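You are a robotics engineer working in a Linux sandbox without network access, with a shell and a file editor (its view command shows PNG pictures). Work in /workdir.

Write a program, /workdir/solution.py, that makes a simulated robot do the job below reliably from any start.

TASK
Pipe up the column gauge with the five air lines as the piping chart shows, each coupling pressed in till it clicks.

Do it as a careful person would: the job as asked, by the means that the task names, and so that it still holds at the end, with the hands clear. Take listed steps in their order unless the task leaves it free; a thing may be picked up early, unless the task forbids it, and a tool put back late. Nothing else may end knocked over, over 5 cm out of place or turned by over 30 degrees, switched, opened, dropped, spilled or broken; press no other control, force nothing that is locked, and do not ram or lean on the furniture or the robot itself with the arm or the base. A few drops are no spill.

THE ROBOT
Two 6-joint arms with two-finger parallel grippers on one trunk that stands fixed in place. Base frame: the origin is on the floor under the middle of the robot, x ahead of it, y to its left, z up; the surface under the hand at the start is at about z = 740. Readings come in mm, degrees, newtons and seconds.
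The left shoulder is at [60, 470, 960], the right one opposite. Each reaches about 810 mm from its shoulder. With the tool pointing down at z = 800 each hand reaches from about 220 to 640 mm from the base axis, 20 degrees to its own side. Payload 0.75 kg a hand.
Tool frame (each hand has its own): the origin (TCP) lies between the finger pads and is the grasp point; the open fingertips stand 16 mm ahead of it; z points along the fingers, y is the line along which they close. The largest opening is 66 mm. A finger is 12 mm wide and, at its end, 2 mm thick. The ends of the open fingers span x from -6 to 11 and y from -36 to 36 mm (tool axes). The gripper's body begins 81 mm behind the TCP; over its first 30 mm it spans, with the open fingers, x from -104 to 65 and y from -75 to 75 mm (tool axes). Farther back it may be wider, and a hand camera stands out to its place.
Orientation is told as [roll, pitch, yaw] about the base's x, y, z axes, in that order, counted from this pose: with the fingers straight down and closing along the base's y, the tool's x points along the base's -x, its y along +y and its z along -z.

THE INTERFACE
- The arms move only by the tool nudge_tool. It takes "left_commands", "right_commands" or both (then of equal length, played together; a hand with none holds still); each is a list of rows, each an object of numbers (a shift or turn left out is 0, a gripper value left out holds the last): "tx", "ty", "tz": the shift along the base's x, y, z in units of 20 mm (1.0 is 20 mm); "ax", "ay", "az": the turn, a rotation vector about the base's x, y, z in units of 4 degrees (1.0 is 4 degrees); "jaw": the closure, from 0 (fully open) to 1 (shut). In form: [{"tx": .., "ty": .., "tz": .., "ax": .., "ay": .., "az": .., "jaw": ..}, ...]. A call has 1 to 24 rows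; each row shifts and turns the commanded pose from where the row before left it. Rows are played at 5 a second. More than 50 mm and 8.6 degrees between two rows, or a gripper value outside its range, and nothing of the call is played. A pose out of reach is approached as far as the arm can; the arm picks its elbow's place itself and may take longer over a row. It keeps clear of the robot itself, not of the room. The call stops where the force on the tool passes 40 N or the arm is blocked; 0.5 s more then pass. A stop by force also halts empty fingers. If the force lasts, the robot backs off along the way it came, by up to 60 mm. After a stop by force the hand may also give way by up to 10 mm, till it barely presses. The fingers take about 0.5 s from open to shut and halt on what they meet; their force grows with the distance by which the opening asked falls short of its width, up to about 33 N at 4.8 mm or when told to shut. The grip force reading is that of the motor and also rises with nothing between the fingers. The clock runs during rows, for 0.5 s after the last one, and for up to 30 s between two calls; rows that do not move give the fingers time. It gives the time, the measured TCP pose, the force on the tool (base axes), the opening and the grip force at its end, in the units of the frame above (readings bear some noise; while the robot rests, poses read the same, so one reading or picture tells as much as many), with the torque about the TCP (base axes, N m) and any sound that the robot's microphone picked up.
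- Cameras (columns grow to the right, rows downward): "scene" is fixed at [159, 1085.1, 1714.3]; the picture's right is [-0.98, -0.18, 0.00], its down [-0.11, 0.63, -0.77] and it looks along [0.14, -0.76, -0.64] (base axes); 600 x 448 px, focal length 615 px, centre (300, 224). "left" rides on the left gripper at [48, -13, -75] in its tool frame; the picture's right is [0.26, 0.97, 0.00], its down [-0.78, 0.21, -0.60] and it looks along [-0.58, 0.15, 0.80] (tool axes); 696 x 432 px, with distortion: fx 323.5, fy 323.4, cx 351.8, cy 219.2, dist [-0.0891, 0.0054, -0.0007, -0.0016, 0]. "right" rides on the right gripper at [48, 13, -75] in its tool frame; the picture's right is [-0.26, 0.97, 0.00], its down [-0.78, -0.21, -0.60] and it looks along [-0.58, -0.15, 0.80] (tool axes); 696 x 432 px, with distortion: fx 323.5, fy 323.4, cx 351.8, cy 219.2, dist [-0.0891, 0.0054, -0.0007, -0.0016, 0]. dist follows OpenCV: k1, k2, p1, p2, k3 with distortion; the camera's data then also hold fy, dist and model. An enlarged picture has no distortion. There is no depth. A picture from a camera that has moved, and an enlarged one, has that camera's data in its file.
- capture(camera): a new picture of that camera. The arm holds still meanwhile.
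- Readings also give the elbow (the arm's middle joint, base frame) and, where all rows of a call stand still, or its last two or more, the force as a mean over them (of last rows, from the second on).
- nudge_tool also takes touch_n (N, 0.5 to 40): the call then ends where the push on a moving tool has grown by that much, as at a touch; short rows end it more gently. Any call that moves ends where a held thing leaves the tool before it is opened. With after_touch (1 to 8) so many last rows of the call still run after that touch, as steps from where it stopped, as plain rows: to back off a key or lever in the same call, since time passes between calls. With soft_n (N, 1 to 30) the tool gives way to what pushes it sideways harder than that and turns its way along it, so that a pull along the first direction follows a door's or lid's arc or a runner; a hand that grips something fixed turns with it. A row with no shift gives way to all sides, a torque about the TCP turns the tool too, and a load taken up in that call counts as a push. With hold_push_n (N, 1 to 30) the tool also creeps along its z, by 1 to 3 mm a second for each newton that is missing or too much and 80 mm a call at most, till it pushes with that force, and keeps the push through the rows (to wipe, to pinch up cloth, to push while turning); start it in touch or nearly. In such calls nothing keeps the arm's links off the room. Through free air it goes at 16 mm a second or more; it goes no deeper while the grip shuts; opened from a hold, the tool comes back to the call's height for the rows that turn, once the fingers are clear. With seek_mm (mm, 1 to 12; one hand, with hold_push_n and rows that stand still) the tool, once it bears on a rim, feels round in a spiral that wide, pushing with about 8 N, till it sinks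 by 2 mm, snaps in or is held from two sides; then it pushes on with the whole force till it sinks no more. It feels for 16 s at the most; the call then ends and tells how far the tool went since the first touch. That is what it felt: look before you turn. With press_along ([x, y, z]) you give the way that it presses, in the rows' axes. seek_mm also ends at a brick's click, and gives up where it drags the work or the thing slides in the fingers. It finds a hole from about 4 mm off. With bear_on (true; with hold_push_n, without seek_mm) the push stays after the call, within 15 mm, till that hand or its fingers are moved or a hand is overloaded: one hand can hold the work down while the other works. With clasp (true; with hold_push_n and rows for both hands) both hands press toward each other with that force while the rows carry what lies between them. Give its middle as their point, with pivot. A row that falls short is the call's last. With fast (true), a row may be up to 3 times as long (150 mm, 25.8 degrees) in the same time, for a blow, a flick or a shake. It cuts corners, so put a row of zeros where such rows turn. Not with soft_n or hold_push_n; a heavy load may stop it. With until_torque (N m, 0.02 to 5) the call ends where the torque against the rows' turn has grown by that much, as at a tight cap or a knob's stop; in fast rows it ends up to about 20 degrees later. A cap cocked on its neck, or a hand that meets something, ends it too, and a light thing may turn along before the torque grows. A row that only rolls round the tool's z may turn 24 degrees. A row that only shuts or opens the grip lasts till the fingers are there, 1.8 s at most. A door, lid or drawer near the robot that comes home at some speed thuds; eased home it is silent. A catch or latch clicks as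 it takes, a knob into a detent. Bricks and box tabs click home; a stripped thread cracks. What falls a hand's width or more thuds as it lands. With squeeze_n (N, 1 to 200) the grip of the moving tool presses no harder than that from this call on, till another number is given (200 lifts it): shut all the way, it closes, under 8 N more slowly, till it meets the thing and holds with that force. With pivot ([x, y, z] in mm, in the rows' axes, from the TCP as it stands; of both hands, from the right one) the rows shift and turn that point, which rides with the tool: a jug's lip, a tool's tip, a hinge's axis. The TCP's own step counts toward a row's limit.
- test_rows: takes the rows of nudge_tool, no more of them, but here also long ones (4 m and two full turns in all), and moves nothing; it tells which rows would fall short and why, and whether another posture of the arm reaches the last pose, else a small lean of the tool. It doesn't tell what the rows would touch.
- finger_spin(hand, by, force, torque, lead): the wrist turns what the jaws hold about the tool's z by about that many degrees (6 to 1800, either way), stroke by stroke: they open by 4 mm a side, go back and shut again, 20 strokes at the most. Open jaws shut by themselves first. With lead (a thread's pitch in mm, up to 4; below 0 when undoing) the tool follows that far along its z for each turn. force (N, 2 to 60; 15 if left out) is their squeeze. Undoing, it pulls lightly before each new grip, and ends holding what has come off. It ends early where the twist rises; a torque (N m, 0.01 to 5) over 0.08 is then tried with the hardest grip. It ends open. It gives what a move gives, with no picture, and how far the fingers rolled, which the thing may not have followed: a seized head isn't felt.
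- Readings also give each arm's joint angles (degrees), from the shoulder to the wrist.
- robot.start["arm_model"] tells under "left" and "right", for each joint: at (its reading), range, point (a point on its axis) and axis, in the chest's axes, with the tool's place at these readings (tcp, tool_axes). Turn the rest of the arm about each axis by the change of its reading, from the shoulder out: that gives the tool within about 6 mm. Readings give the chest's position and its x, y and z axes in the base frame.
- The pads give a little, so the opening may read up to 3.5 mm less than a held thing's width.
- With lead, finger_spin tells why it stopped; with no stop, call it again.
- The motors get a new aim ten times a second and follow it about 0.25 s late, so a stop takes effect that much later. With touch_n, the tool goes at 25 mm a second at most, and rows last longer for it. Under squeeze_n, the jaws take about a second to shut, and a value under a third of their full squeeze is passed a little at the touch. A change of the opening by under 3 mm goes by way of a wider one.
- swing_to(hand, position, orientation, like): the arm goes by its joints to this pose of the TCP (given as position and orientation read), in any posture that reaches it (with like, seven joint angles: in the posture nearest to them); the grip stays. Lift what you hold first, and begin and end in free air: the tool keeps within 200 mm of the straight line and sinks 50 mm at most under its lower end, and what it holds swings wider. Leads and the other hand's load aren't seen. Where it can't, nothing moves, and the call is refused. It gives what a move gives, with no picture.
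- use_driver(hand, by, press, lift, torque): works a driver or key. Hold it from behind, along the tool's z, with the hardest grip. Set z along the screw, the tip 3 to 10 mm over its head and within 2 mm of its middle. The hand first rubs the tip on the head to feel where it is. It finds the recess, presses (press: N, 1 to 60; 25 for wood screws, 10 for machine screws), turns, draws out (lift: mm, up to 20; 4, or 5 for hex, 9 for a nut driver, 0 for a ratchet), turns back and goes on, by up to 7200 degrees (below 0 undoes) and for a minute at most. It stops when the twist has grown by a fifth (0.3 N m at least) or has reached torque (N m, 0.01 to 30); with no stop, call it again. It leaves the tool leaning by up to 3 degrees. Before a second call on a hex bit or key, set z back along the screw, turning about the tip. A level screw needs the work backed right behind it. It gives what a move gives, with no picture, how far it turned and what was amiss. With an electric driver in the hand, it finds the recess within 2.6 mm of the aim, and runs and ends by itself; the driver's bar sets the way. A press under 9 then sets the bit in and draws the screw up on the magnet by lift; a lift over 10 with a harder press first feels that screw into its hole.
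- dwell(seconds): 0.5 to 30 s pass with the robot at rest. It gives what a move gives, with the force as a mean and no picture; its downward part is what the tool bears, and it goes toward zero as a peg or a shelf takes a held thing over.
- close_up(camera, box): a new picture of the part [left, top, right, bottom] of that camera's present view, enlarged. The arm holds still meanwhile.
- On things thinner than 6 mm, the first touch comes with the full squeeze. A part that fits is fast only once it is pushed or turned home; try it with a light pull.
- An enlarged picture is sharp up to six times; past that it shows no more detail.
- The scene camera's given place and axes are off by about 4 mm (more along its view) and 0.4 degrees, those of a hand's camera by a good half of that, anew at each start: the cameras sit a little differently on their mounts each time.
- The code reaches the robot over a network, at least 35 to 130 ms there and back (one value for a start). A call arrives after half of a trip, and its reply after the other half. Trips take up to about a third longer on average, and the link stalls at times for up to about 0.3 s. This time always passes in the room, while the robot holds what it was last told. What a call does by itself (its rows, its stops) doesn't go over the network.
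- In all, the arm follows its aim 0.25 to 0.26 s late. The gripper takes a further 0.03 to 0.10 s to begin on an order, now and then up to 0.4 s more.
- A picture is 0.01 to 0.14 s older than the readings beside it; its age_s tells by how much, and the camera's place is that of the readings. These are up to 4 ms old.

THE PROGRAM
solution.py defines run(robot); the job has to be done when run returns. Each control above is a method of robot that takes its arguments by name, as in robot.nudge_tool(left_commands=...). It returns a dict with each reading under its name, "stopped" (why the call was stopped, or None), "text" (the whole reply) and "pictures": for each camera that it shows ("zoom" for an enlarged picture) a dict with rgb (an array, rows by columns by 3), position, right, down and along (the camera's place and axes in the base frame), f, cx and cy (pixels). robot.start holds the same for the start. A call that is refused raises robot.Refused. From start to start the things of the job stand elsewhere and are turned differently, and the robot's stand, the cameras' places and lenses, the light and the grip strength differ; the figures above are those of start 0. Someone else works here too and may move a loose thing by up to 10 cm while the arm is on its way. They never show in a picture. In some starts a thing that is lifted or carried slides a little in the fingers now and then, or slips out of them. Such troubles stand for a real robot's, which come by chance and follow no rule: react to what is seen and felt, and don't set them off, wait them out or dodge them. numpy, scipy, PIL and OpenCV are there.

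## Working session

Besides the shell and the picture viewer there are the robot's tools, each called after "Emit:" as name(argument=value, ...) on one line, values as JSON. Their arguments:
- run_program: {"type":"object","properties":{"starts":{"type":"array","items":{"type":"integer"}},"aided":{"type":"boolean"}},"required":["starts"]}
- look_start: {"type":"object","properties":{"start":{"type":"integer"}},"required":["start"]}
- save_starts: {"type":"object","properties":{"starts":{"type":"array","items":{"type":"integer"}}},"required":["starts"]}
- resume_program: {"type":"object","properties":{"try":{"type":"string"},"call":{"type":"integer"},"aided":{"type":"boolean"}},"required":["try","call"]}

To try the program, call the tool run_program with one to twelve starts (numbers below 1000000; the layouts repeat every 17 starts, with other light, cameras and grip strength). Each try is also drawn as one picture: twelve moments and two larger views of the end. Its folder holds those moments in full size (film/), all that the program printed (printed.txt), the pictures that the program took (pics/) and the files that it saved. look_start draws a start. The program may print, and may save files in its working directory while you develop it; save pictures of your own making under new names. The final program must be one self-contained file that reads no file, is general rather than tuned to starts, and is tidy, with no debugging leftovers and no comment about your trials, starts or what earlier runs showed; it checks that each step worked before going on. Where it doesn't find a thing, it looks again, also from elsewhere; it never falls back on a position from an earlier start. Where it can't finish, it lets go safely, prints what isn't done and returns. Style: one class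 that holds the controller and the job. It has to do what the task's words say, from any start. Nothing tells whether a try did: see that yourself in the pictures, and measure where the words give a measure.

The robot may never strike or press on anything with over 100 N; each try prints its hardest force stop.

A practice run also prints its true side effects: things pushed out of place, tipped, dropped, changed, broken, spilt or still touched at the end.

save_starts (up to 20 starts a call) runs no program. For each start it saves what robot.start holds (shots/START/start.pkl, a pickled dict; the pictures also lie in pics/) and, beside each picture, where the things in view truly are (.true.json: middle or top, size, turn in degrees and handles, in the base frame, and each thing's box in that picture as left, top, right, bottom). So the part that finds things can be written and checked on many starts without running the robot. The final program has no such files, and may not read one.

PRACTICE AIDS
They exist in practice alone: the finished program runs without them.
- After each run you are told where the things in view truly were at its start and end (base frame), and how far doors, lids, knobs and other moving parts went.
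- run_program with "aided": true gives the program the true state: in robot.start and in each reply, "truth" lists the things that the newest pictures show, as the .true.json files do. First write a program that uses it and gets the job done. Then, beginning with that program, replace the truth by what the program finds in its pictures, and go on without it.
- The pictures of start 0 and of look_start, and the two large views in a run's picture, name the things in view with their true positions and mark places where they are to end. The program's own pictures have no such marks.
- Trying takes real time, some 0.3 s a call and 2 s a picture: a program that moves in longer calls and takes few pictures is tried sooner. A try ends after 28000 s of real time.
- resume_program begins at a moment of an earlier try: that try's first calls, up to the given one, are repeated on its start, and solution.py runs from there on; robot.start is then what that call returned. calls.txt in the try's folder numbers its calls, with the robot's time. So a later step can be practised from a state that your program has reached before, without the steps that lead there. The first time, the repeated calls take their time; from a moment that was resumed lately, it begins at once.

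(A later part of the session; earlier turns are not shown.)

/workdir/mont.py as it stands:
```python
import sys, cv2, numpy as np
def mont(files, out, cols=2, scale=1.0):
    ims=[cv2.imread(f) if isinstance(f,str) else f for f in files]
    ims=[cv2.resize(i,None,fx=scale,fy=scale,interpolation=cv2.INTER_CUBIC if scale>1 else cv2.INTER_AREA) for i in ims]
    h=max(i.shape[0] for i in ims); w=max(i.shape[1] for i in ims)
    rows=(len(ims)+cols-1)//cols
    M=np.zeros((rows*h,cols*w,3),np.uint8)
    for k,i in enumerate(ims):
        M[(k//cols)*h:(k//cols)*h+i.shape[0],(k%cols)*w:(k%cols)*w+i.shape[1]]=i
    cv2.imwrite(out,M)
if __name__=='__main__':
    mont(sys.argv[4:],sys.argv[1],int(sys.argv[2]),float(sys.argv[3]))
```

View /workdir/v/m.jpg

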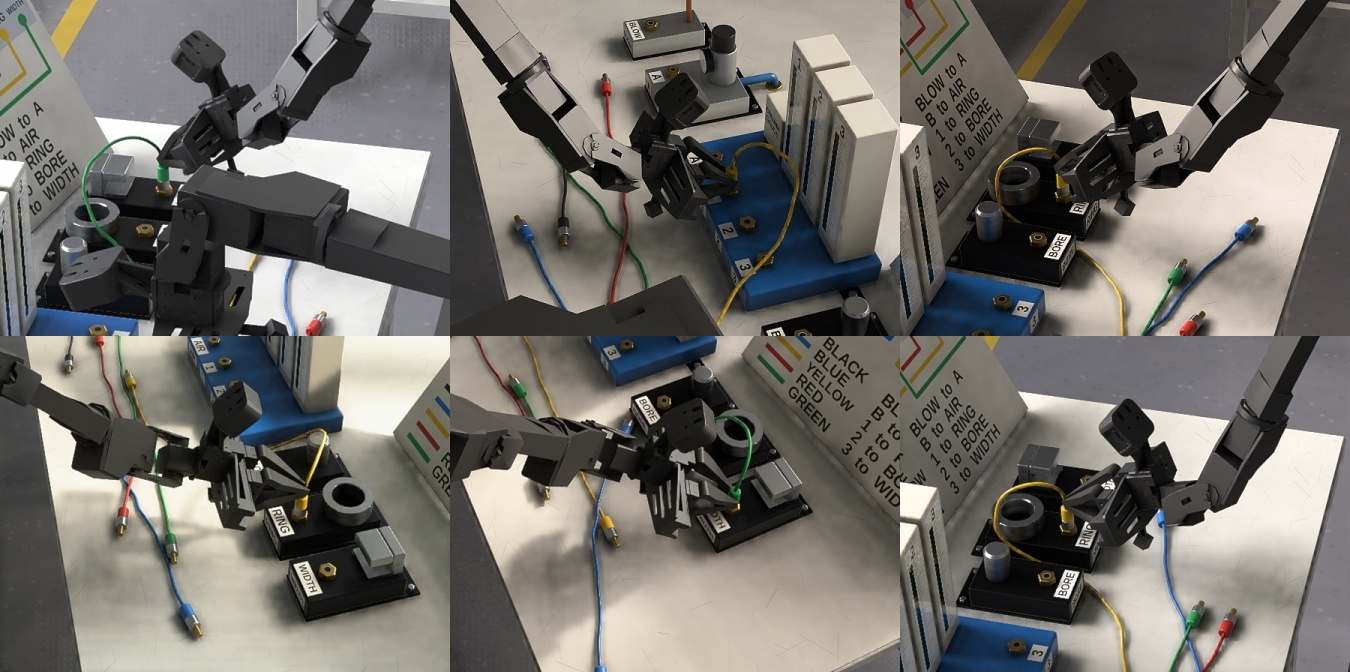

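Emit:
run_program(starts=[204,205,207,208,210,215,206,211,212], aided=true)

```text
start 204: the program ran to its end; ended at 250 s after 233 calls; force stops 0; side effects: none; picture: runs/034_start204/film.png
truly, at the start (base frame, mm): black air line middle [349.0, 240.0, 743.0]; black coupling middle [378.0, 409.0, 747.0], turned -12.0 degrees; black coupling middle [321.0, 71.0, 747.0], turned -12.0 degrees; blue air line middle [350.0, -181.0, 743.0]; blue coupling middle [328.0, -2.0, 747.0], turned 10.0 degrees; blue coupling middle [378.0, -359.0, 747.0], turned 2.0 degrees; yellow air line middle [421.0, -67.0, 742.0]; yellow coupling middle [441.0, 213.0, 747.0], turned -6.0 degrees; yellow coupling middle [411.0, -346.0, 747.0], turned -10.0 degrees; red air line middle [349.0, 23.0, 743.0]; red coupling middle [362.0, 234.0, 747.0], turned -7.0 degrees; red coupling middle [320.0, -185.0, 747.0], turned -99.0 degrees; green air line middle [439.0, 55.0, 744.0]; green coupling middle [482.0, 293.0, 747.0], turned -9.0 degrees; green coupling middle [280.0, -1.0, 747.0], turned 141.0 degrees
truly, at the end (base frame, mm): black air line middle [349.0, 240.0, 743.0]; black coupling middle [378.0, 409.0, 747.0], turned -12.0 degrees; black coupling middle [321.0, 71.0, 747.0], turned -12.0 degrees; blue air line middle [344.0, -180.0, 743.0]; blue coupling middle [331.0, 0.0, 747.0], turned 26.0 degrees; blue coupling middle [379.0, -358.0, 747.0], turned 171.0 degrees; yellow air line middle [421.0, -65.0, 742.0]; yellow coupling middle [442.0, 215.0, 747.0], turned 18.0 degrees; yellow coupling middle [411.0, -346.0, 747.0], turned -4.0 degrees; red air line middle [346.0, 24.0, 744.0]; red coupling middle [366.0, 235.0, 747.0],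 turned 3.0 degrees; red coupling middle [320.0, -186.0, 747.0], turned 178.0 degrees; green air line middle [450.0, -207.0, 781.0]; green coupling middle [249.0, -155.0, 747.0], turned 105.0 degrees; green coupling middle [540.0, -375.0, 789.0], turned 163.0 degrees
Not done: the black line is not in port BLOW or A.
Not done: the blue line is not in port B or AIR.
Not done: the yellow line is not in port 1 or RING.
Not done: the red line is not in port 2 or BORE.
Not done: the green line is not in port 3.
RESULT 1 misses 0 0

start 205: the program ran to its end; ended at 290 s after 274 calls; force stops 3, the hardest at 40 N; side effects: none; picture: runs/034_start205/film.png
truly, at the start (base frame, mm): black air line middle [364.0, 326.0, 744.0]; black coupling middle [377.0, 497.0, 747.0], turned -5.0 degrees; black coupling middle [335.0, 158.0, 747.0], turned -27.0 degrees; blue air line middle [323.0, 1.0, 743.0]; blue coupling middle [289.0, 179.0, 747.0], turned 9.0 degrees; blue coupling middle [357.0, -177.0, 747.0], turned 9.0 degrees; yellow air line middle [432.0, 27.0, 742.0]; yellow coupling middle [468.0, 306.0, 747.0], turned -12.0 degrees; yellow coupling middle [397.0, -252.0, 747.0], turned -12.0 degrees; red air line middle [416.0, 214.0, 744.0]; red coupling middle [452.0, 422.0, 747.0], turned -14.0 degrees; red coupling middle [358.0, 12.0, 747.0], turned -61.0 degrees; green air line middle [380.0, 174.0, 742.0]; green coupling middle [331.0, 439.0, 747.0], turned 3.0 degrees; green coupling middle [405.0, -95.0, 747.0], turned 0.0 degrees
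truly, at the end (base frame, mm): black air line middle [343.0, 323.0, 744.0]; black coupling middle [318.0, 489.0, 747.0], turned 10.0 degrees; black coupling middle [319.0, 160.0, 747.0], turned 160.0 degrees; blue air line middle [323.0, 10.0, 743.0]; blue coupling middle [305.0, 190.0, 747.0], turned -176.0 degrees; blue coupling middle [359.0, -168.0, 747.0], turned 13.0 degrees; yellow air line middle [431.0, 263.0, 784.0]; yellow coupling middle [540.0, 140.0, 792.0], turned 15.0 degrees; yellow coupling middle [269.0, 184.0, 747.0], turned -40.0 degrees; red air line middle [388.0, 209.0, 744.0]; red coupling middle [453.0, 411.0, 747.0], turned -18.0 degrees; red coupling middle [332.0, 5.0, 747.0], turned 171.0 degrees; green air line middle [376.0, 173.0, 742.0]; green coupling middle [314.0, 436.0, 747.0], turned 9.0 degrees; green coupling middle [403.0, -95.0, 747.0], turned 37.0 degrees
Not done: the black line is not in port BLOW or A.
Not done: the blue line is not in port B or AIR.
Not done: the yellow line is not in port RING.
Not done: the red line is not in port 2 or BORE.
Not done: the green line is not in port 3 or WIDTH.
RESULT 1 misses 1 0

start 207: the program ran to its end; ended at 126 s after 95 calls; force stops 0; side effects: none; picture: runs/034_start207/film.png
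truly, at the start (base frame, mm): black air line middle [414.0, 229.0, 743.0]; black coupling middle [453.0, 395.0, 747.0], turned -15.0 degrees; black coupling middle [375.0, 62.0, 747.0], turned -16.0 degrees; blue air line middle [427.0, -252.0, 743.0]; blue coupling middle [480.0, -79.0, 747.0], turned -19.0 degrees; blue coupling middle [371.0, -425.0, 747.0], turned -26.0 degrees; yellow air line middle [509.0, -159.0, 742.0]; yellow coupling middle [517.0, 122.0, 747.0], turned -4.0 degrees; yellow coupling middle [500.0, -441.0, 747.0], turned -4.0 degrees; red air line middle [419.0, -29.0, 743.0]; red coupling middle [428.0, 182.0, 747.0], turned -2.0 degrees; red coupling middle [391.0, -237.0, 747.0], turned -16.0 degrees; green air line middle [448.0, -51.0, 743.0]; green coupling middle [468.0, 220.0, 747.0], turned -5.0 degrees; green coupling middle [430.0, -321.0, 747.0], turned -8.0 degrees
truly, at the end (base frame, mm): black air line middle [414.0, 229.0, 743.0]; black coupling middle [453.0, 395.0, 747.0], turned -15.0 degrees; black coupling middle [375.0, 62.0, 747.0], turned -16.0 degrees; blue air line middle [421.0, -268.0, 743.0]; blue coupling middle [465.0, -92.0, 747.0], turned -19.0 degrees; blue coupling middle [371.0, -440.0, 747.0], turned 158.0 degrees; yellow air line middle [521.0, -325.0, 754.0]; yellow coupling middle [482.0, -104.0, 747.0], turned 176.0 degrees; yellow coupling middle [429.0, -456.0, 747.0], turned -61.0 degrees; red air line middle [419.0, -29.0, 743.0]; red coupling middle [428.0, 182.0, 747.0], turned -2.0 degrees; red coupling middle [391.0, -237.0, 747.0], turned -16.0 degrees; green air line middle [443.0, -51.0, 743.0]; green coupling middle [468.0, 220.0, 747.0], turned 176.0 degrees; green coupling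 middle [428.0, -322.0, 747.0], turned 172.0 degrees
Not done: the black line is not in port BLOW or A.
Not done: the blue line is not in port B or AIR.
Not done: the yellow line is not in port 1 or RING.
Not done: the red line is not in port 2 or BORE.
Not done: the green line is not in port 3 or WIDTH.
RESULT 0 misses 0 1

start 208: the program ran to its end; ended at 301 s after 270 calls; force stops 0; side effects: none; picture: runs/034_start208/film.png
truly, at the start (base frame, mm): black air line middle [385.0, 362.0, 743.0]; black coupling middle [408.0, 532.0, 747.0], turned -10.0 degrees; black coupling middle [363.0, 192.0, 747.0], turned -10.0 degrees; blue air line middle [409.0, -147.0, 743.0]; blue coupling middle [382.0, 33.0, 747.0], turned 2.0 degrees; blue coupling middle [431.0, -327.0, 747.0], turned -1.0 degrees; yellow air line middle [497.0, 90.0, 742.0]; yellow coupling middle [507.0, 372.0, 747.0], turned -5.0 degrees; yellow coupling middle [488.0, -191.0, 747.0], turned -4.0 degrees; red air line middle [414.0, 46.0, 743.0]; red coupling middle [418.0, 256.0, 747.0], turned -8.0 degrees; red coupling middle [382.0, -159.0, 747.0], turned -108.0 degrees; green air line middle [447.0, 51.0, 742.0]; green coupling middle [464.0, 322.0, 747.0], turned -4.0 degrees; green coupling middle [430.0, -220.0, 747.0], turned -3.0 degrees
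truly, at the end (base frame, mm): black air line middle [385.0, 362.0, 743.0]; black coupling middle [408.0, 532.0, 747.0], turned -10.0 degrees; black coupling middle [363.0, 192.0, 747.0], turned -10.0 degrees; blue air line middle [413.0, -150.0, 743.0]; blue coupling middle [405.0, 31.0, 747.0], turned -172.0 degrees; blue coupling middle [433.0, -330.0, 747.0], turned 5.0 degrees; yellow air line middle [405.0, -93.0, 756.0]; yellow coupling middle [287.0, -3.0, 586.0], turned 74.0 degrees; yellow coupling middle [590.0, -234.0, 789.0], turned 175.0 degrees; red air line middle [415.0, 44.0, 744.0]; red coupling middle [420.0, 255.0, 747.0], turned 17.0 degrees; red coupling middle [384.0, -163.0, 747.0], turned 167.0 degrees; green air line middle [443.0, 50.0, 742.0]; green coupling middle [464.0, 319.0, 747.0], turned 170.0 degrees; green coupling middle [435.0, -221.0, 747.0], turned -6.0 degrees
Not done: the black line is not in port BLOW or A.
Not done: the blue line is not in port B or AIR.
Not done: the yellow line is not in port 1.
Not done: the red line is not in port 2 or BORE.
Not done: the green line is not in port 3 or WIDTH.
RESULT 1 misses 0 0

start 210: the program ran to its end; ended at 255 s after 241 calls; force stops 2, the hardest at 48 N; side effects: ag green line a on the floor; picture: runs/034_start210/film.png
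truly, at the start (base frame, mm): black air line middle [354.0, 314.0, 743.0]; black coupling middle [342.0, 485.0, 747.0], turned 2.0 degrees; black coupling middle [367.0, 142.0, 747.0], turned 2.0 degrees; blue air line middle [433.0, -286.0, 745.0]; blue coupling middle [538.0, -141.0, 747.0], turned -51.0 degrees; blue coupling middle [357.0, -450.0, 747.0], turned -20.0 degrees; yellow air line middle [466.0, 0.0, 742.0]; yellow coupling middle [495.0, 280.0, 747.0], turned -4.0 degrees; yellow coupling middle [447.0, -281.0, 747.0], turned 7.0 degrees; red air line middle [410.0, 41.0, 743.0]; red coupling middle [421.0, 253.0, 747.0], turned -4.0 degrees; red coupling middle [398.0, -170.0, 747.0], turned -4.0 degrees; green air line middle [437.0, 118.0, 742.0]; green coupling middle [436.0, 389.0, 747.0], turned -3.0 degrees; green coupling middle [437.0, -154.0, 747.0], turned -3.0 degrees
truly, at the end (base frame, mm): black air line middle [354.0, 314.0, 743.0]; black coupling middle [342.0, 485.0, 747.0], turned 2.0 degrees; black coupling middle [367.0, 142.0, 747.0], turned 2.0 degrees; blue air line middle [436.0, -285.0, 745.0]; blue coupling middle [539.0, -137.0, 747.0], turned -19.0 degrees; blue coupling middle [357.0, -448.0, 747.0], turned 137.0 degrees; yellow air line middle [470.0, -1.0, 742.0]; yellow coupling middle [495.0, 279.0, 747.0], turned 16.0 degrees; yellow coupling middle [455.0, -283.0, 747.0], turned -4.0 degrees; red air line middle [411.0, 9.0, 743.0]; red coupling middle [410.0, 220.0, 747.0], turned 175.0 degrees; red coupling middle [402.0, -202.0, 747.0], turned -7.0 degrees; green air line middle [394.0, -165.0, 15.0]; green coupling middle [459.0, -160.0, 7.0], turned 167.0 degrees; green coupling middle [179.0, -113.0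, 60.0], turned 21.0 degrees
Not done: the black line is not in port BLOW or A.
Not done: the blue line is not in port B or AIR.
Not done: the yellow line is not in port 1 or RING.
Not done: the red line is not in port 2 or BORE.
Not done: the green line is not in port 3.
RESULT 1 misses 1 0

start 215: the program ran to its end; ended at 202 s after 183 calls; force stops 0; side effects: ag yellow line is still touched; ag yellow line a does not stay where it was left; picture: runs/034_start215/film.png
truly, at the start (base frame, mm): black air line middle [432.0, 253.0, 743.0]; black coupling middle [443.0, 425.0, 747.0], turned -6.0 degrees; black coupling middle [421.0, 82.0, 747.0], turned -6.0 degrees; blue air line middle [383.0, -253.0, 744.0]; blue coupling middle [320.0, -83.0, 747.0], turned -77.0 degrees; blue coupling middle [447.0, -422.0, 747.0], turned 17.0 degrees; yellow air line middle [450.0, -11.0, 742.0]; yellow coupling middle [448.0, 270.0, 747.0], turned -2.0 degrees; yellow coupling middle [452.0, -293.0, 747.0], turned -2.0 degrees; red air line middle [347.0, -43.0, 743.0]; red coupling middle [351.0, 169.0, 747.0], turned -5.0 degrees; red coupling middle [327.0, -252.0, 747.0], turned -6.0 degrees; green air line middle [377.0, 14.0, 743.0]; green coupling middle [385.0, 286.0, 747.0], turned -4.0 degrees; green coupling middle [366.0, -257.0, 747.0], turned -155.0 degrees
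truly, at the end (base frame, mm): black air line middle [410.0, 114.0, 743.0]; black coupling middle [432.0, 285.0, 747.0], turned 25.0 degrees; black coupling middle [387.0, -56.0, 747.0], turned 162.0 degrees; blue air line middle [385.0, -253.0, 744.0]; blue coupling middle [322.0, -83.0, 747.0], turned -163.0 degrees; blue coupling middle [456.0, -419.0, 747.0], turned 20.0 degrees; yellow air line middle [251.0, -309.0, 973.0]; yellow coupling middle [204.0, -277.0, 867.0], turned 96.0 degrees; yellow coupling middle [245.0, -336.0, 793.0], turned -113.0 degrees; red air line middle [347.0, -43.0, 743.0]; red coupling middle [352.0, 169.0, 747.0], turned 179.0 degrees; red coupling middle [326.0, -253.0, 747.0], turned -10.0 degrees; green air line middle [374.0, 17.0, 743.0]; green coupling middle [389.0, 289.0, 747.0], turned 177.0 degrees; green coupling middle [364.0, -254.0, 747.0], turned -105.0 degrees
Not done: the black line is not in port BLOW or A.
Not done: the blue line is not in port B or AIR.
Not done: the yellow line is not in port 1.
Not done: the red line is not in port 2 or BORE.
Not done: the green line is not in port 3 or WIDTH.
RESULT 1 misses 0 0

start 206: the program ran to its end; ended at 55 s after 58 calls; force stops 0; side effects: none; picture: runs/034_start206/film.png
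truly, at the start (base frame, mm): black air line middle [363.0, 237.0, 743.0]; black coupling middle [394.0, 406.0, 747.0], turned -19.0 degrees; black coupling middle [331.0, 69.0, 747.0], turned -15.0 degrees; blue air line middle [377.0, -252.0, 743.0]; blue coupling middle [382.0, -70.0, 747.0], turned -3.0 degrees; blue coupling middle [373.0, -433.0, 747.0], turned -3.0 degrees; yellow air line middle [359.0, -6.0, 742.0]; yellow coupling middle [399.0, 273.0, 747.0], turned -15.0 degrees; yellow coupling middle [319.0, -284.0, 747.0], turned -14.0 degrees; red air line middle [321.0, 178.0, 743.0]; red coupling middle [338.0, 389.0, 747.0], turned -6.0 degrees; red coupling middle [304.0, -32.0, 747.0], turned -6.0 degrees; green air line middle [370.0, -6.0, 744.0]; green coupling middle [357.0, 264.0, 747.0], turned -82.0 degrees; green coupling middle [359.0, -277.0, 747.0], turned -5.0 degrees
truly, at the end (base frame, mm): black air line middle [365.0, 237.0, 743.0]; black coupling middle [396.0, 405.0, 747.0], turned 170.0 degrees; black coupling middle [331.0, 69.0, 747.0], turned -8.0 degrees; blue air line middle [378.0, -252.0, 743.0]; blue coupling middle [383.0, -70.0, 747.0], turned 176.0 degrees; blue coupling middle [374.0, -433.0, 747.0], turned 2.0 degrees; yellow air line middle [358.0, -6.0, 742.0]; yellow coupling middle [399.0, 273.0, 747.0], turned -11.0 degrees; yellow coupling middle [319.0, -284.0, 747.0], turned -12.0 degrees; red air line middle [321.0, 178.0, 743.0]; red coupling middle [338.0, 389.0, 747.0], turned -6.0 degrees; red coupling middle [304.0, -32.0, 747.0], turned -6.0 degrees; green air line middle [361.0, -24.0, 744.0]; green coupling middle [357.0, 248.0, 747.0], turned -176.0 degrees; green coupling middle [358.0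, -296.0, 747.0], turned -3.0 degrees
Not done: the black line is not in port BLOW or A.
Not done: the blue line is not in port B or AIR.
Not done: the yellow line is not in port 1 or RING.
Not done: the red line is not in port 2 or BORE.
Not done: the green line is not in port 3 or WIDTH.
RESULT 0 misses 0 1

start 211: the program ran to its end; ended at 112 s after 107 calls; force stops 0; side effects: none; picture: runs/034_start211/film.png
truly, at the start (base frame, mm): black air line middle [315.0, 355.0, 743.0]; black coupling middle [365.0, 518.0, 747.0], turned -19.0 degrees; black coupling middle [264.0, 191.0, 747.0], turned -20.0 degrees; blue air line middle [370.0, -323.0, 743.0]; blue coupling middle [383.0, -142.0, 747.0], turned -3.0 degrees; blue coupling middle [358.0, -504.0, 747.0], turned -5.0 degrees; yellow air line middle [374.0, -54.0, 744.0]; yellow coupling middle [299.0, 212.0, 747.0], turned 26.0 degrees; yellow coupling middle [382.0, -334.0, 747.0], turned -179.0 degrees; red air line middle [381.0, 98.0, 744.0]; red coupling middle [405.0, 303.0, 747.0], turned -14.0 degrees; red coupling middle [429.0, -103.0, 747.0], turned 20.0 degrees; green air line middle [316.0, -47.0, 742.0]; green coupling middle [328.0, 224.0, 747.0], turned -4.0 degrees; green coupling middle [305.0, -319.0, 747.0], turned -5.0 degrees
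truly, at the end (base frame, mm): black air line middle [315.0, 355.0, 743.0]; black coupling middle [365.0, 518.0, 747.0], turned -19.0 degrees; black coupling middle [264.0, 191.0, 747.0], turned -20.0 degrees; blue air line middle [366.0, -322.0, 743.0]; blue coupling middle [351.0, -141.0, 747.0], turned 17.0 degrees; blue coupling middle [363.0, -503.0, 747.0], turned 41.0 degrees; yellow air line middle [420.0, -81.0, 767.0]; yellow coupling middle [490.0, 40.0, 789.0], turned 96.0 degrees; yellow coupling middle [377.0, -320.0, 747.0], turned 9.0 degrees; red air line middle [374.0, 96.0, 746.0]; red coupling middle [398.0, 303.0, 747.0], turned -19.0 degrees; red coupling middle [408.0, -110.0, 747.0], turned -157.0 degrees; green air line middle [316.0, -47.0, 742.0]; green coupling middle [328.0, 224.0, 747.0], turned -5.0 degrees; green coupling middle [305.0, -319.0, 747.0], turned -5.0 degrees
Not done: the black line is not in port BLOW or A.
Not done: the blue line is not in port B or AIR.
Not done: the yellow line is not in port RING.
Not done: the red line is not in port 2 or BORE.
Not done: the green line is not in port 3 or WIDTH.
RESULT 1 misses 0 0

start 212: the program ran to its end; ended at 318 s after 294 calls; force stops 0; side effects: ag black line a on the floor; ag black line b on the floor; picture: runs/034_start212/film.png
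truly, at the start (base frame, mm): black air line middle [304.0, 216.0, 744.0]; black coupling middle [318.0, 387.0, 747.0], turned -5.0 degrees; black coupling middle [272.0, 49.0, 747.0], turned -109.0 degrees; blue air line middle [330.0, -295.0, 743.0]; blue coupling middle [316.0, -114.0, 747.0], turned 2.0 degrees; blue coupling middle [344.0, -476.0, 747.0], turned 2.0 degrees; yellow air line middle [474.0, 49.0, 742.0]; yellow coupling middle [481.0, 331.0, 747.0], turned -4.0 degrees; yellow coupling middle [467.0, -232.0, 747.0], turned -4.0 degrees; red air line middle [316.0, -52.0, 743.0]; red coupling middle [293.0, 158.0, 747.0], turned 22.0 degrees; red coupling middle [341.0, -262.0, 747.0], turned 8.0 degrees; green air line middle [412.0, 58.0, 742.0]; green coupling middle [422.0, 330.0, 747.0], turned -5.0 degrees; green coupling middle [401.0, -213.0, 747.0], turned -5.0 degrees
truly, at the end (base frame, mm): black air line middle [203.0, -54.0, 65.0]; black coupling middle [142.0, -149.0, 7.0], turned -67.0 degrees; black coupling middle [157.0, 21.0, 34.0], turned -4.0 degrees; blue air line middle [328.0, -300.0, 743.0]; blue coupling middle [279.0, -126.0, 747.0], turned 28.0 degrees; blue coupling middle [345.0, -479.0, 747.0], turned -178.0 degrees; yellow air line middle [355.0, -166.0, 758.0]; yellow coupling middle [232.0, -85.0, 586.0], turned 78.0 degrees; yellow coupling middle [540.0, -285.0, 789.0], turned 167.0 degrees; red air line middle [238.0, -173.0, 603.0]; red coupling middle [234.0, -170.0, 394.0], turned 74.0 degrees; red coupling middle [318.0, -198.0, 750.0], turned -105.0 degrees; green air line middle [409.0, 56.0, 742.0]; green coupling middle [422.0, 328.0, 747.0], turned -3.0 degrees; green coupling middle [403.0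, -215.0, 747.0], turned -1.0 degrees
Not done: the black line is not in port BLOW or A.
Not done: the blue line is not in port B or AIR.
Not done: the yellow line is not in port 1.
Not done: the red line is not in port 2 or BORE.
Not done: the green line is not in port 3 or WIDTH.
RESULT 1 misses 0 0
```

```bash
cd /workdir; for s in 204 205 208 210 215 212; do echo == $s; awk '/PINCH|FOUND|STEP.*tail [1-9]|hose|STOP|HEARD|then|width|travel|RESULT|FAILED|no /' runs/034_start$s/log.txt | cut -c1-150; done
```

```text
== 204
PINCH 3
   width 13.1
   width 12.9
no steps
STEP right green [ 284.  -293.3] -> (array([394.8,   9.8]), 80) cost 81.5 rank 0.0 lean 0 skew 0 tilt 0 tail 219
   hose [-0.  5.  0.]
   hose [0.5 2.6 0. ]
   width 2.7 0.0
   then 2.7 0.2
STEP right green [ 283.  -222.3] -> (array([430. , -29.9]), 77) cost 79.1 rank 15.0 lean 0 skew 0 tilt 0 tail 173
   hose [ 0.8 -0.   0. ]
   hose [-0.3 -0.7  0. ]
   width 2.5 0.9
   then 2.9 0.9
FOUND
RESULT 1 misses 0 0
== 205
PINCH 3
   width 12.8
   width 12.5
   STOP call 136 stopped in row 4 (right hand): the force on the tool passed its limit at 40 N (the readings are from after the
STEP left yellow [292.4  84.2] -> (array([ 404.5, -250.3]), -80) cost 137.1 rank 40.0 lean 0 skew 0 tilt 0 tail 244
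   hose [  5.9 -36.3   0. ]
   hose [  3.1 -30.9   0. ]
   width 3.3 0.0
   then 3.0 0.4
   STOP call 179 stopped in row 13 (left hand): the force on the tool passed its limit at 40 N (the readings are from after the
   STOP call 184 stopped in row 5 (left hand): the held thing left the tool; the commanded pose is now the measured one
no steps
STEP left yellow [292.4 189.2] -> (array([ 369.3, -210.4]), -86) cost 140.9 rank 15.0 lean 0 skew 0 tilt 0 tail 244
   hose [ 0.3 10.7  0. ]
   hose [-0.4  6.5  0. ]
   width 2.2 0.1
   then 2.1 0.6
   STOP call 230 stopped in row 11 (left hand): the arm was blocked; the commanded pose is now the measured one
   STOP call 235 stopped in row 5 (left hand): the force on the tool passed its limit at 40 N (the readings are from after the 
STEP left yellow [383.4 305.2] -> (array([ 369.6, -290.4]), -82) cost 89.4 rank 70.0 lean 0 skew 0 tilt 0 tail 258
   hose [-15.5  16.6   0. ]
   hose [-15.7  15.2   0. ]
   STOP call 253 stopped in row 1 (left hand): the held thing left the tool; the commanded pose is now the measured one
   width 1.0 0.1
   STOP call 255 stopped in row 1 (left hand): the held thing left the tool; the commanded pose is now the measured one
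   then 2.3 0.5
  PICK FAILED
RESULT 1 misses 1 0
== 208
PINCH 3.7
   width 12.6
   width 12.6
   travel True [-21.5  77.7  14.4] [ -0.7 -13.4  -0.6] [70.2, 63.5, 0.0, 14.7, 4.2, 108.3, 55.6]
STEP right yellow [ 334.6 -111.2] -> (array([447.5, 181.5]), 48) cost 86.1 rank 0.0 lean 0 skew 0 tilt 0 tail 181
   hose [-4.1 -6.7  0. ]
   hose [-3.7 -6.   0. ]
   width 3.6 0.1
   then 3.6 0.1
STEP right yellow [334.6 -87.2] -> (array([377.5, 182.4]), 86) cost 89.8 rank 15.0 lean 0 skew 0 tilt 0 tail 196
   hose [-2.3 -4.9  0. ]
   hose [-1.3 -4.4  0. ]
   width 3.7 0.1
   then 4.0 0.5
STEP right yellow [369.6 -81.2] -> (array([448. , 221.5]), 76) cost 96.0 rank 30.0 lean 0 skew 0 tilt 0 tail 228
   hose [-2.2 -3.7  0. ]
   hose [-2.6 -3.5  0. ]
   width 4.4 0.1
   then 4.4 0.0
STEP right yellow [331.6 -80.2] -> (array([377.5, 182.4]), 86) cost 93.7 rank 45.0 lean 0 skew 0 tilt 0 tail 182
   hose [-8.4 -8.7  0. ]
   hose [-6.9 -7.2  0. ]
   width 2.9 0.0
   then 2.9 0.0
RESULT 1 misses 0 0
== 210
PINCH 3.7
   width 12.8
   width 12.8
STEP right green [ 334.9 -242.9] -> (array([375.7, -18.8]), 124) cost 80.6 rank 0.0 lean 0 skew 0 tilt 0 tail 181
   hose [ 0.4 -1.2  0. ]
   hose [-0.5 -0.3  0. ]
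   width 4.3 0.0
   then 4.3 0.2
STEP right green [ 334.9 -242.9] -> (array([480.7, -19.4]), 79) cost 84.4 rank 15.0 lean 0 skew 0 tilt 0 tail 207
   hose [-1.1 -1.3  0. ]
   hose [-1.6 -1.5  0. ]
   width 3.2 0.1
   then 3.2 0.3
   STOP call 202 stopped in row 16 (right hand): the force on the tool passed its limit at 48 N (the readings are from after th
   STOP call 207 stopped in row 5 (right hand): the force on the tool passed its limit at 40 N (the readings are from after the
no steps
   HEARD call 212 pop
STEP right green [ 334.9 -296.9] -> (array([445.9,  20.8]), 82) cost 84.4 rank 70.0 lean 0 skew 0 tilt 0 tail 190
   HEARD call 223 thud, thud
  PICK FAILED
RESULT 1 misses 1 0
== 215
PINCH 3.7
   width 12.7
   width 12.8
STEP right yellow [ 288.8 -266.4] -> (array([433.1,  40.9]), 77) cost 80.1 rank 0.0 lean 0 skew 0 tilt 0 tail 201
   hose [ 1.1 -6.   0. ]
   hose [ 1.6 -3.2  0. ]
   width 3.9 0.1
   then 3.9 0.3
   HEARD call 167 pop
FOUND
RESULT 1 misses 0 0
== 212
PINCH 3
   width 12.8
   width 12.8
STEP right yellow [ 291.6 -247.7] -> (array([402.4, 171.1]), 77) cost 85.3 rank 0.0 lean 0 skew 0 tilt 0 tail 232
   hose [-2.7 -4.4  0. ]
   hose [-2.1 -4.7  0. ]
   width 2.8 0.2
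   then 2.8 0.3
STEP right yellow [ 291.6 -159.7] -> (array([332.4, 131. ]), 117) cost 85.9 rank 15.0 lean 0 skew 0 tilt 0 tail 225
   hose [-2.9 -1.6  0. ]
   hose [-3.3 -3.8  0. ]
   width 3.0 0.1
   then 3.3 0.2
   HEARD call 199 thud, thud
STEP right yellow [ 291.6 -154.7] -> (array([402.4, 171.1]), 77) cost 146.5 rank 30.0 lean 0 skew 0 tilt 0 tail 216
   hose [-2.4 -8.9  0. ]
   hose [-2.8 -9.   0. ]
   width 3.0 0.1
   then 2.8 0.3
STEP right yellow [ 314.6 -135.7] -> (array([332.4, 131. ]), 117) cost 90.6 rank 45.0 lean 0 skew 0 tilt 0 tail 212
   hose [ -3.3 -11.    0. ]
   hose [ -3.7 -10.4   0. ]
   width 2.3 0.1
   then 2.6 0.1
RESULT 1 misses 0 0
```

```bash
cd /workdir; for s in 206 207; do echo == $s; cut -c1-170 runs/034_start$s/log.txt; done
```

```text
== 206
PINCH 3
EYE left 0.95 [ 4.8  1.4 -6.2]
EYE right 0.91 [ 0.5  0.3 -4.2]
ROW [489.6 -20.5  -0.6   1.7   0.2  -0.5   0.2   2.4  -1.1  -3.8   0.    4.5  -0.2  -2.4   0.7] [8, 8] 0.1 1.3
SURVEY call 19 t=9 real 33 bla(330,69,-97 s1.00 c12 e1) bla(396,403,78 s0.96 c30 e4) blu(363,-432,-92 s1.00 c30 e10) blu(379,-71,88 s1.00 c9 e3) yel(400,270,81 s1.00 c30 
STEP right green [ 353.  -277.7] -> WIDTH cost 27.7 rank 20.6 lean 33 skew 0 tilt 0 tail 0 az -30.6 ahead 130 drag [ 309.6 -508.7]
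   ALIGN right BORE
   nut 0.80 [-2.8 -3.9 -8.4] [ 6.3 -1.7 -5. ]
   port off [ -4.8  -3.5 -11.3] [ -4.8  -3.5 -11.3]
   nut 0.81 [ 1.9 -0.6  4.7] [ 5.5  0.  -6.2]
   port off [-4.5 -2.8 -8.2] [0.3 0.7 3.1]
   lying 0.95 [ 2.1 11.2  0. ]
   fit 0.93 [ 0.8 -0.  -3.4] 3.4
   down miss [-0.  -1.   0.4] 0
   fit 0.88 [-4.6 -3.2 -2.6] -0.8
   down miss [0.5 1.1 2. ] 2
   touch [0.6 0.5 2.3] True [-0.8, -1.2, 0.6]
   width 12.7
   STOP call 42 stopped in row 4 (right hand): the held thing left the tool; the commanded pose is now the measured one
   HEARD call 42 thud
   travel False [ 38.6 232.7  -1.6] [-30.5   2.4  -1.1] [44.8, 23.2, 0.0, 101.7, -19.5, 80.1, -32.7]
  PLUG FAILED 0.0
SURVEY call 58 t=54 real 104 bla(330,67,-99 s1.00 c13 e2) bla(398,401,80 s0.99 c30 e5) blu(363,-432,-92 s1.00 c30 e10) blu(380,-71,88 s1.00 c18 e2) yel(400,269,82 s1.00 c
RESULT 0 misses 0 1
== 207
PINCH 3
EYE left 0.98 [-0.4 -2.7 -0.5]
EYE right 0.92 [ 0.  -0.6 -0.7]
ROW [ 588.7 -119.2   -0.4   -0.5   -1.8    4.1    1.6   -0.5   -1.1   -0.3    1.6    4.3   -1.6    0.5    1.4] [7, 8] 0.1 1.2
SURVEY call 19 t=10 real 28 bla(456,398,65 s1.00 c30 e4) bla(375,66,-92 s0.91 c30 e4) blu(366,-417,-109 s1.00 c30 e9) blu(481,-74,79 s0.94 c22 e5) yel(496,-432,-93 s1.00 
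STEP right yellow [ 495.7 -431.8] -> RING cost 16.3 rank 17.9 lean 33 skew 0 tilt 0 tail 0 az -20.4 ahead 130 drag [ 340.5 -567.5]
   ALIGN right BORE
   nut 0.85 [-0.6 10.9 -0.7] [ 3.8 -2.5 -1.7]
   port off [-2.1 10.3 -3.9] [-2.1 10.3 -3.9]
   nut 0.81 [1.7 0.7 2.3] [ 4.  -1.6  0.7]
   port off [-1.   8.6 -3. ] [ 1.1 -1.7  0.9]
   lying 0.92 [ 9.5 -7.3  0. ]
   fit 0.94 [ 0.4 -0.7  2.4] 1.8
   down miss [0.8 0.2 0.8] 0
   fit 0.86 [-4.4  1.6 -3.7] -0.2
   down miss [1.  0.2 2.8] 3
   touch [2.5 1.3 2. ] True [0.9, 1.4, 2.7]
   width 12.7
   held 0.75 [ 7.4  0.1 15.7] [ 0.4 57.9 -0.2]
   nut 0.76 [-0.4  3.3  2.6] [ 4.9 -2.7 -1.3]
   port off [-2.6 10.4 -2.5] [-1.6  1.8  0.5]
   down miss [ 0.1 -1.   0. ] 0
   drift 0.76 [ 0.1 -0.1  0.1] [-0.3  0.8  0. ]
   nut 0.79 [0.2 1.2 1. ] [ 4.6 -2.3 -0.2]
   down miss [ 0.5 -0.2  1.4] 2
      in [-0.4  0.5  2.6] [-1.1  0.   1.1]
      in [-0.1  1.   1.6] [-1.7  0.1  1.4]
      in [-0.4  1.3 -1.4] [-1.9 -0.3  1.8]
      in [-0.1  1.4 -2.5] [-2.   0.1  3. ]
      in [ 0.3  1.5 -2.7] [-1.2  0.1  5.9]
      in [ 0.4  1.4 -2.9] [0.2 0.7 7.8]
   seek False [ 2.3  0.4 -5.6] [1.7 0.9 8.5]
      pr [-0.3 -0.2 -0.1] [ 2.  -0.6 11.8]
      pr [-0.5 -0.2 -0.2] [ 0.7 -0.7 12.7]
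      pr [-0.5 -0.4 -0.5] [ 1.8 -0.6 16. ]
   press False 3 [-0.5 -0.4 -0.5] [ 1.8 -0.6 16. ]
   held 0.76 [ 6.6  0.3 12.3] [-0.1 83.   0.1]
   socket [-9.8  4.  -2. ] 23.7
   pulled [-1.  -0.4  2.3] [2.4, 1.6, -3.1]
   held 0.72 [ 6.1  0.1 13.2] [-0.1 81.9  0.1]
  PLUG FAILED 12.6
SURVEY call 95 t=126 real 256 bla(374,63,-92 s0.99 c30 e2) bla(455,397,64 s0.96 c30 e3) blu(369,-440,-113 s1.00 c30 e2) blu(465,-87,70 s0.94 c12 e5) yel(428,-458,-153 s1.
RESULT 0 misses 0 1
```

```bash
cd /workdir; r=runs/034_start215; ls $r/*.jpg | grep -E "lost|scene"; python3 mont.py v/m.jpg 3 0.75 $(ls $r/lost*.jpg $r/scene*.jpg | sed -E 's/.*(lost|scene)([0-9]+).jpg/\2 &/' | sort -n | cut -d' ' -f2 | tail -6); sed -n 145,170p $r/calls.txt | cut -c1-150
```

```text
runs/034_start215/lost135.jpg
runs/034_start215/lost139.jpg
runs/034_start215/lost150.jpg
runs/034_start215/lost160.jpg
runs/034_start215/scene085.jpg
runs/034_start215/scene152.jpg
runs/034_start215/scene161.jpg
145 163.0 s nudge_tool
146 164.9 s nudge_tool
147 166.0 s nudge_tool
148 167.0 s nudge_tool
149 168.2 s nudge_tool
150 168.3 s close_up
151 170.7 s nudge_tool
152 170.7 s close_up
153 174.3 s nudge_tool
154 175.9 s nudge_tool
155 178.2 s nudge_tool
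156 179.2 s nudge_tool
157 180.6 s nudge_tool
158 181.5 s nudge_tool
159 182.5 s nudge_tool
160 182.6 s close_up
161 182.6 s close_up
162 187.1 s nudge_tool
163 187.2 s close_up
164 187.2 s close_up
165 187.3 s close_up
166 187.4 s close_up
167 189.6 s nudge_tool
168 189.6 s close_up
169 189.7 s close_up
170 189.8 s close_up
```

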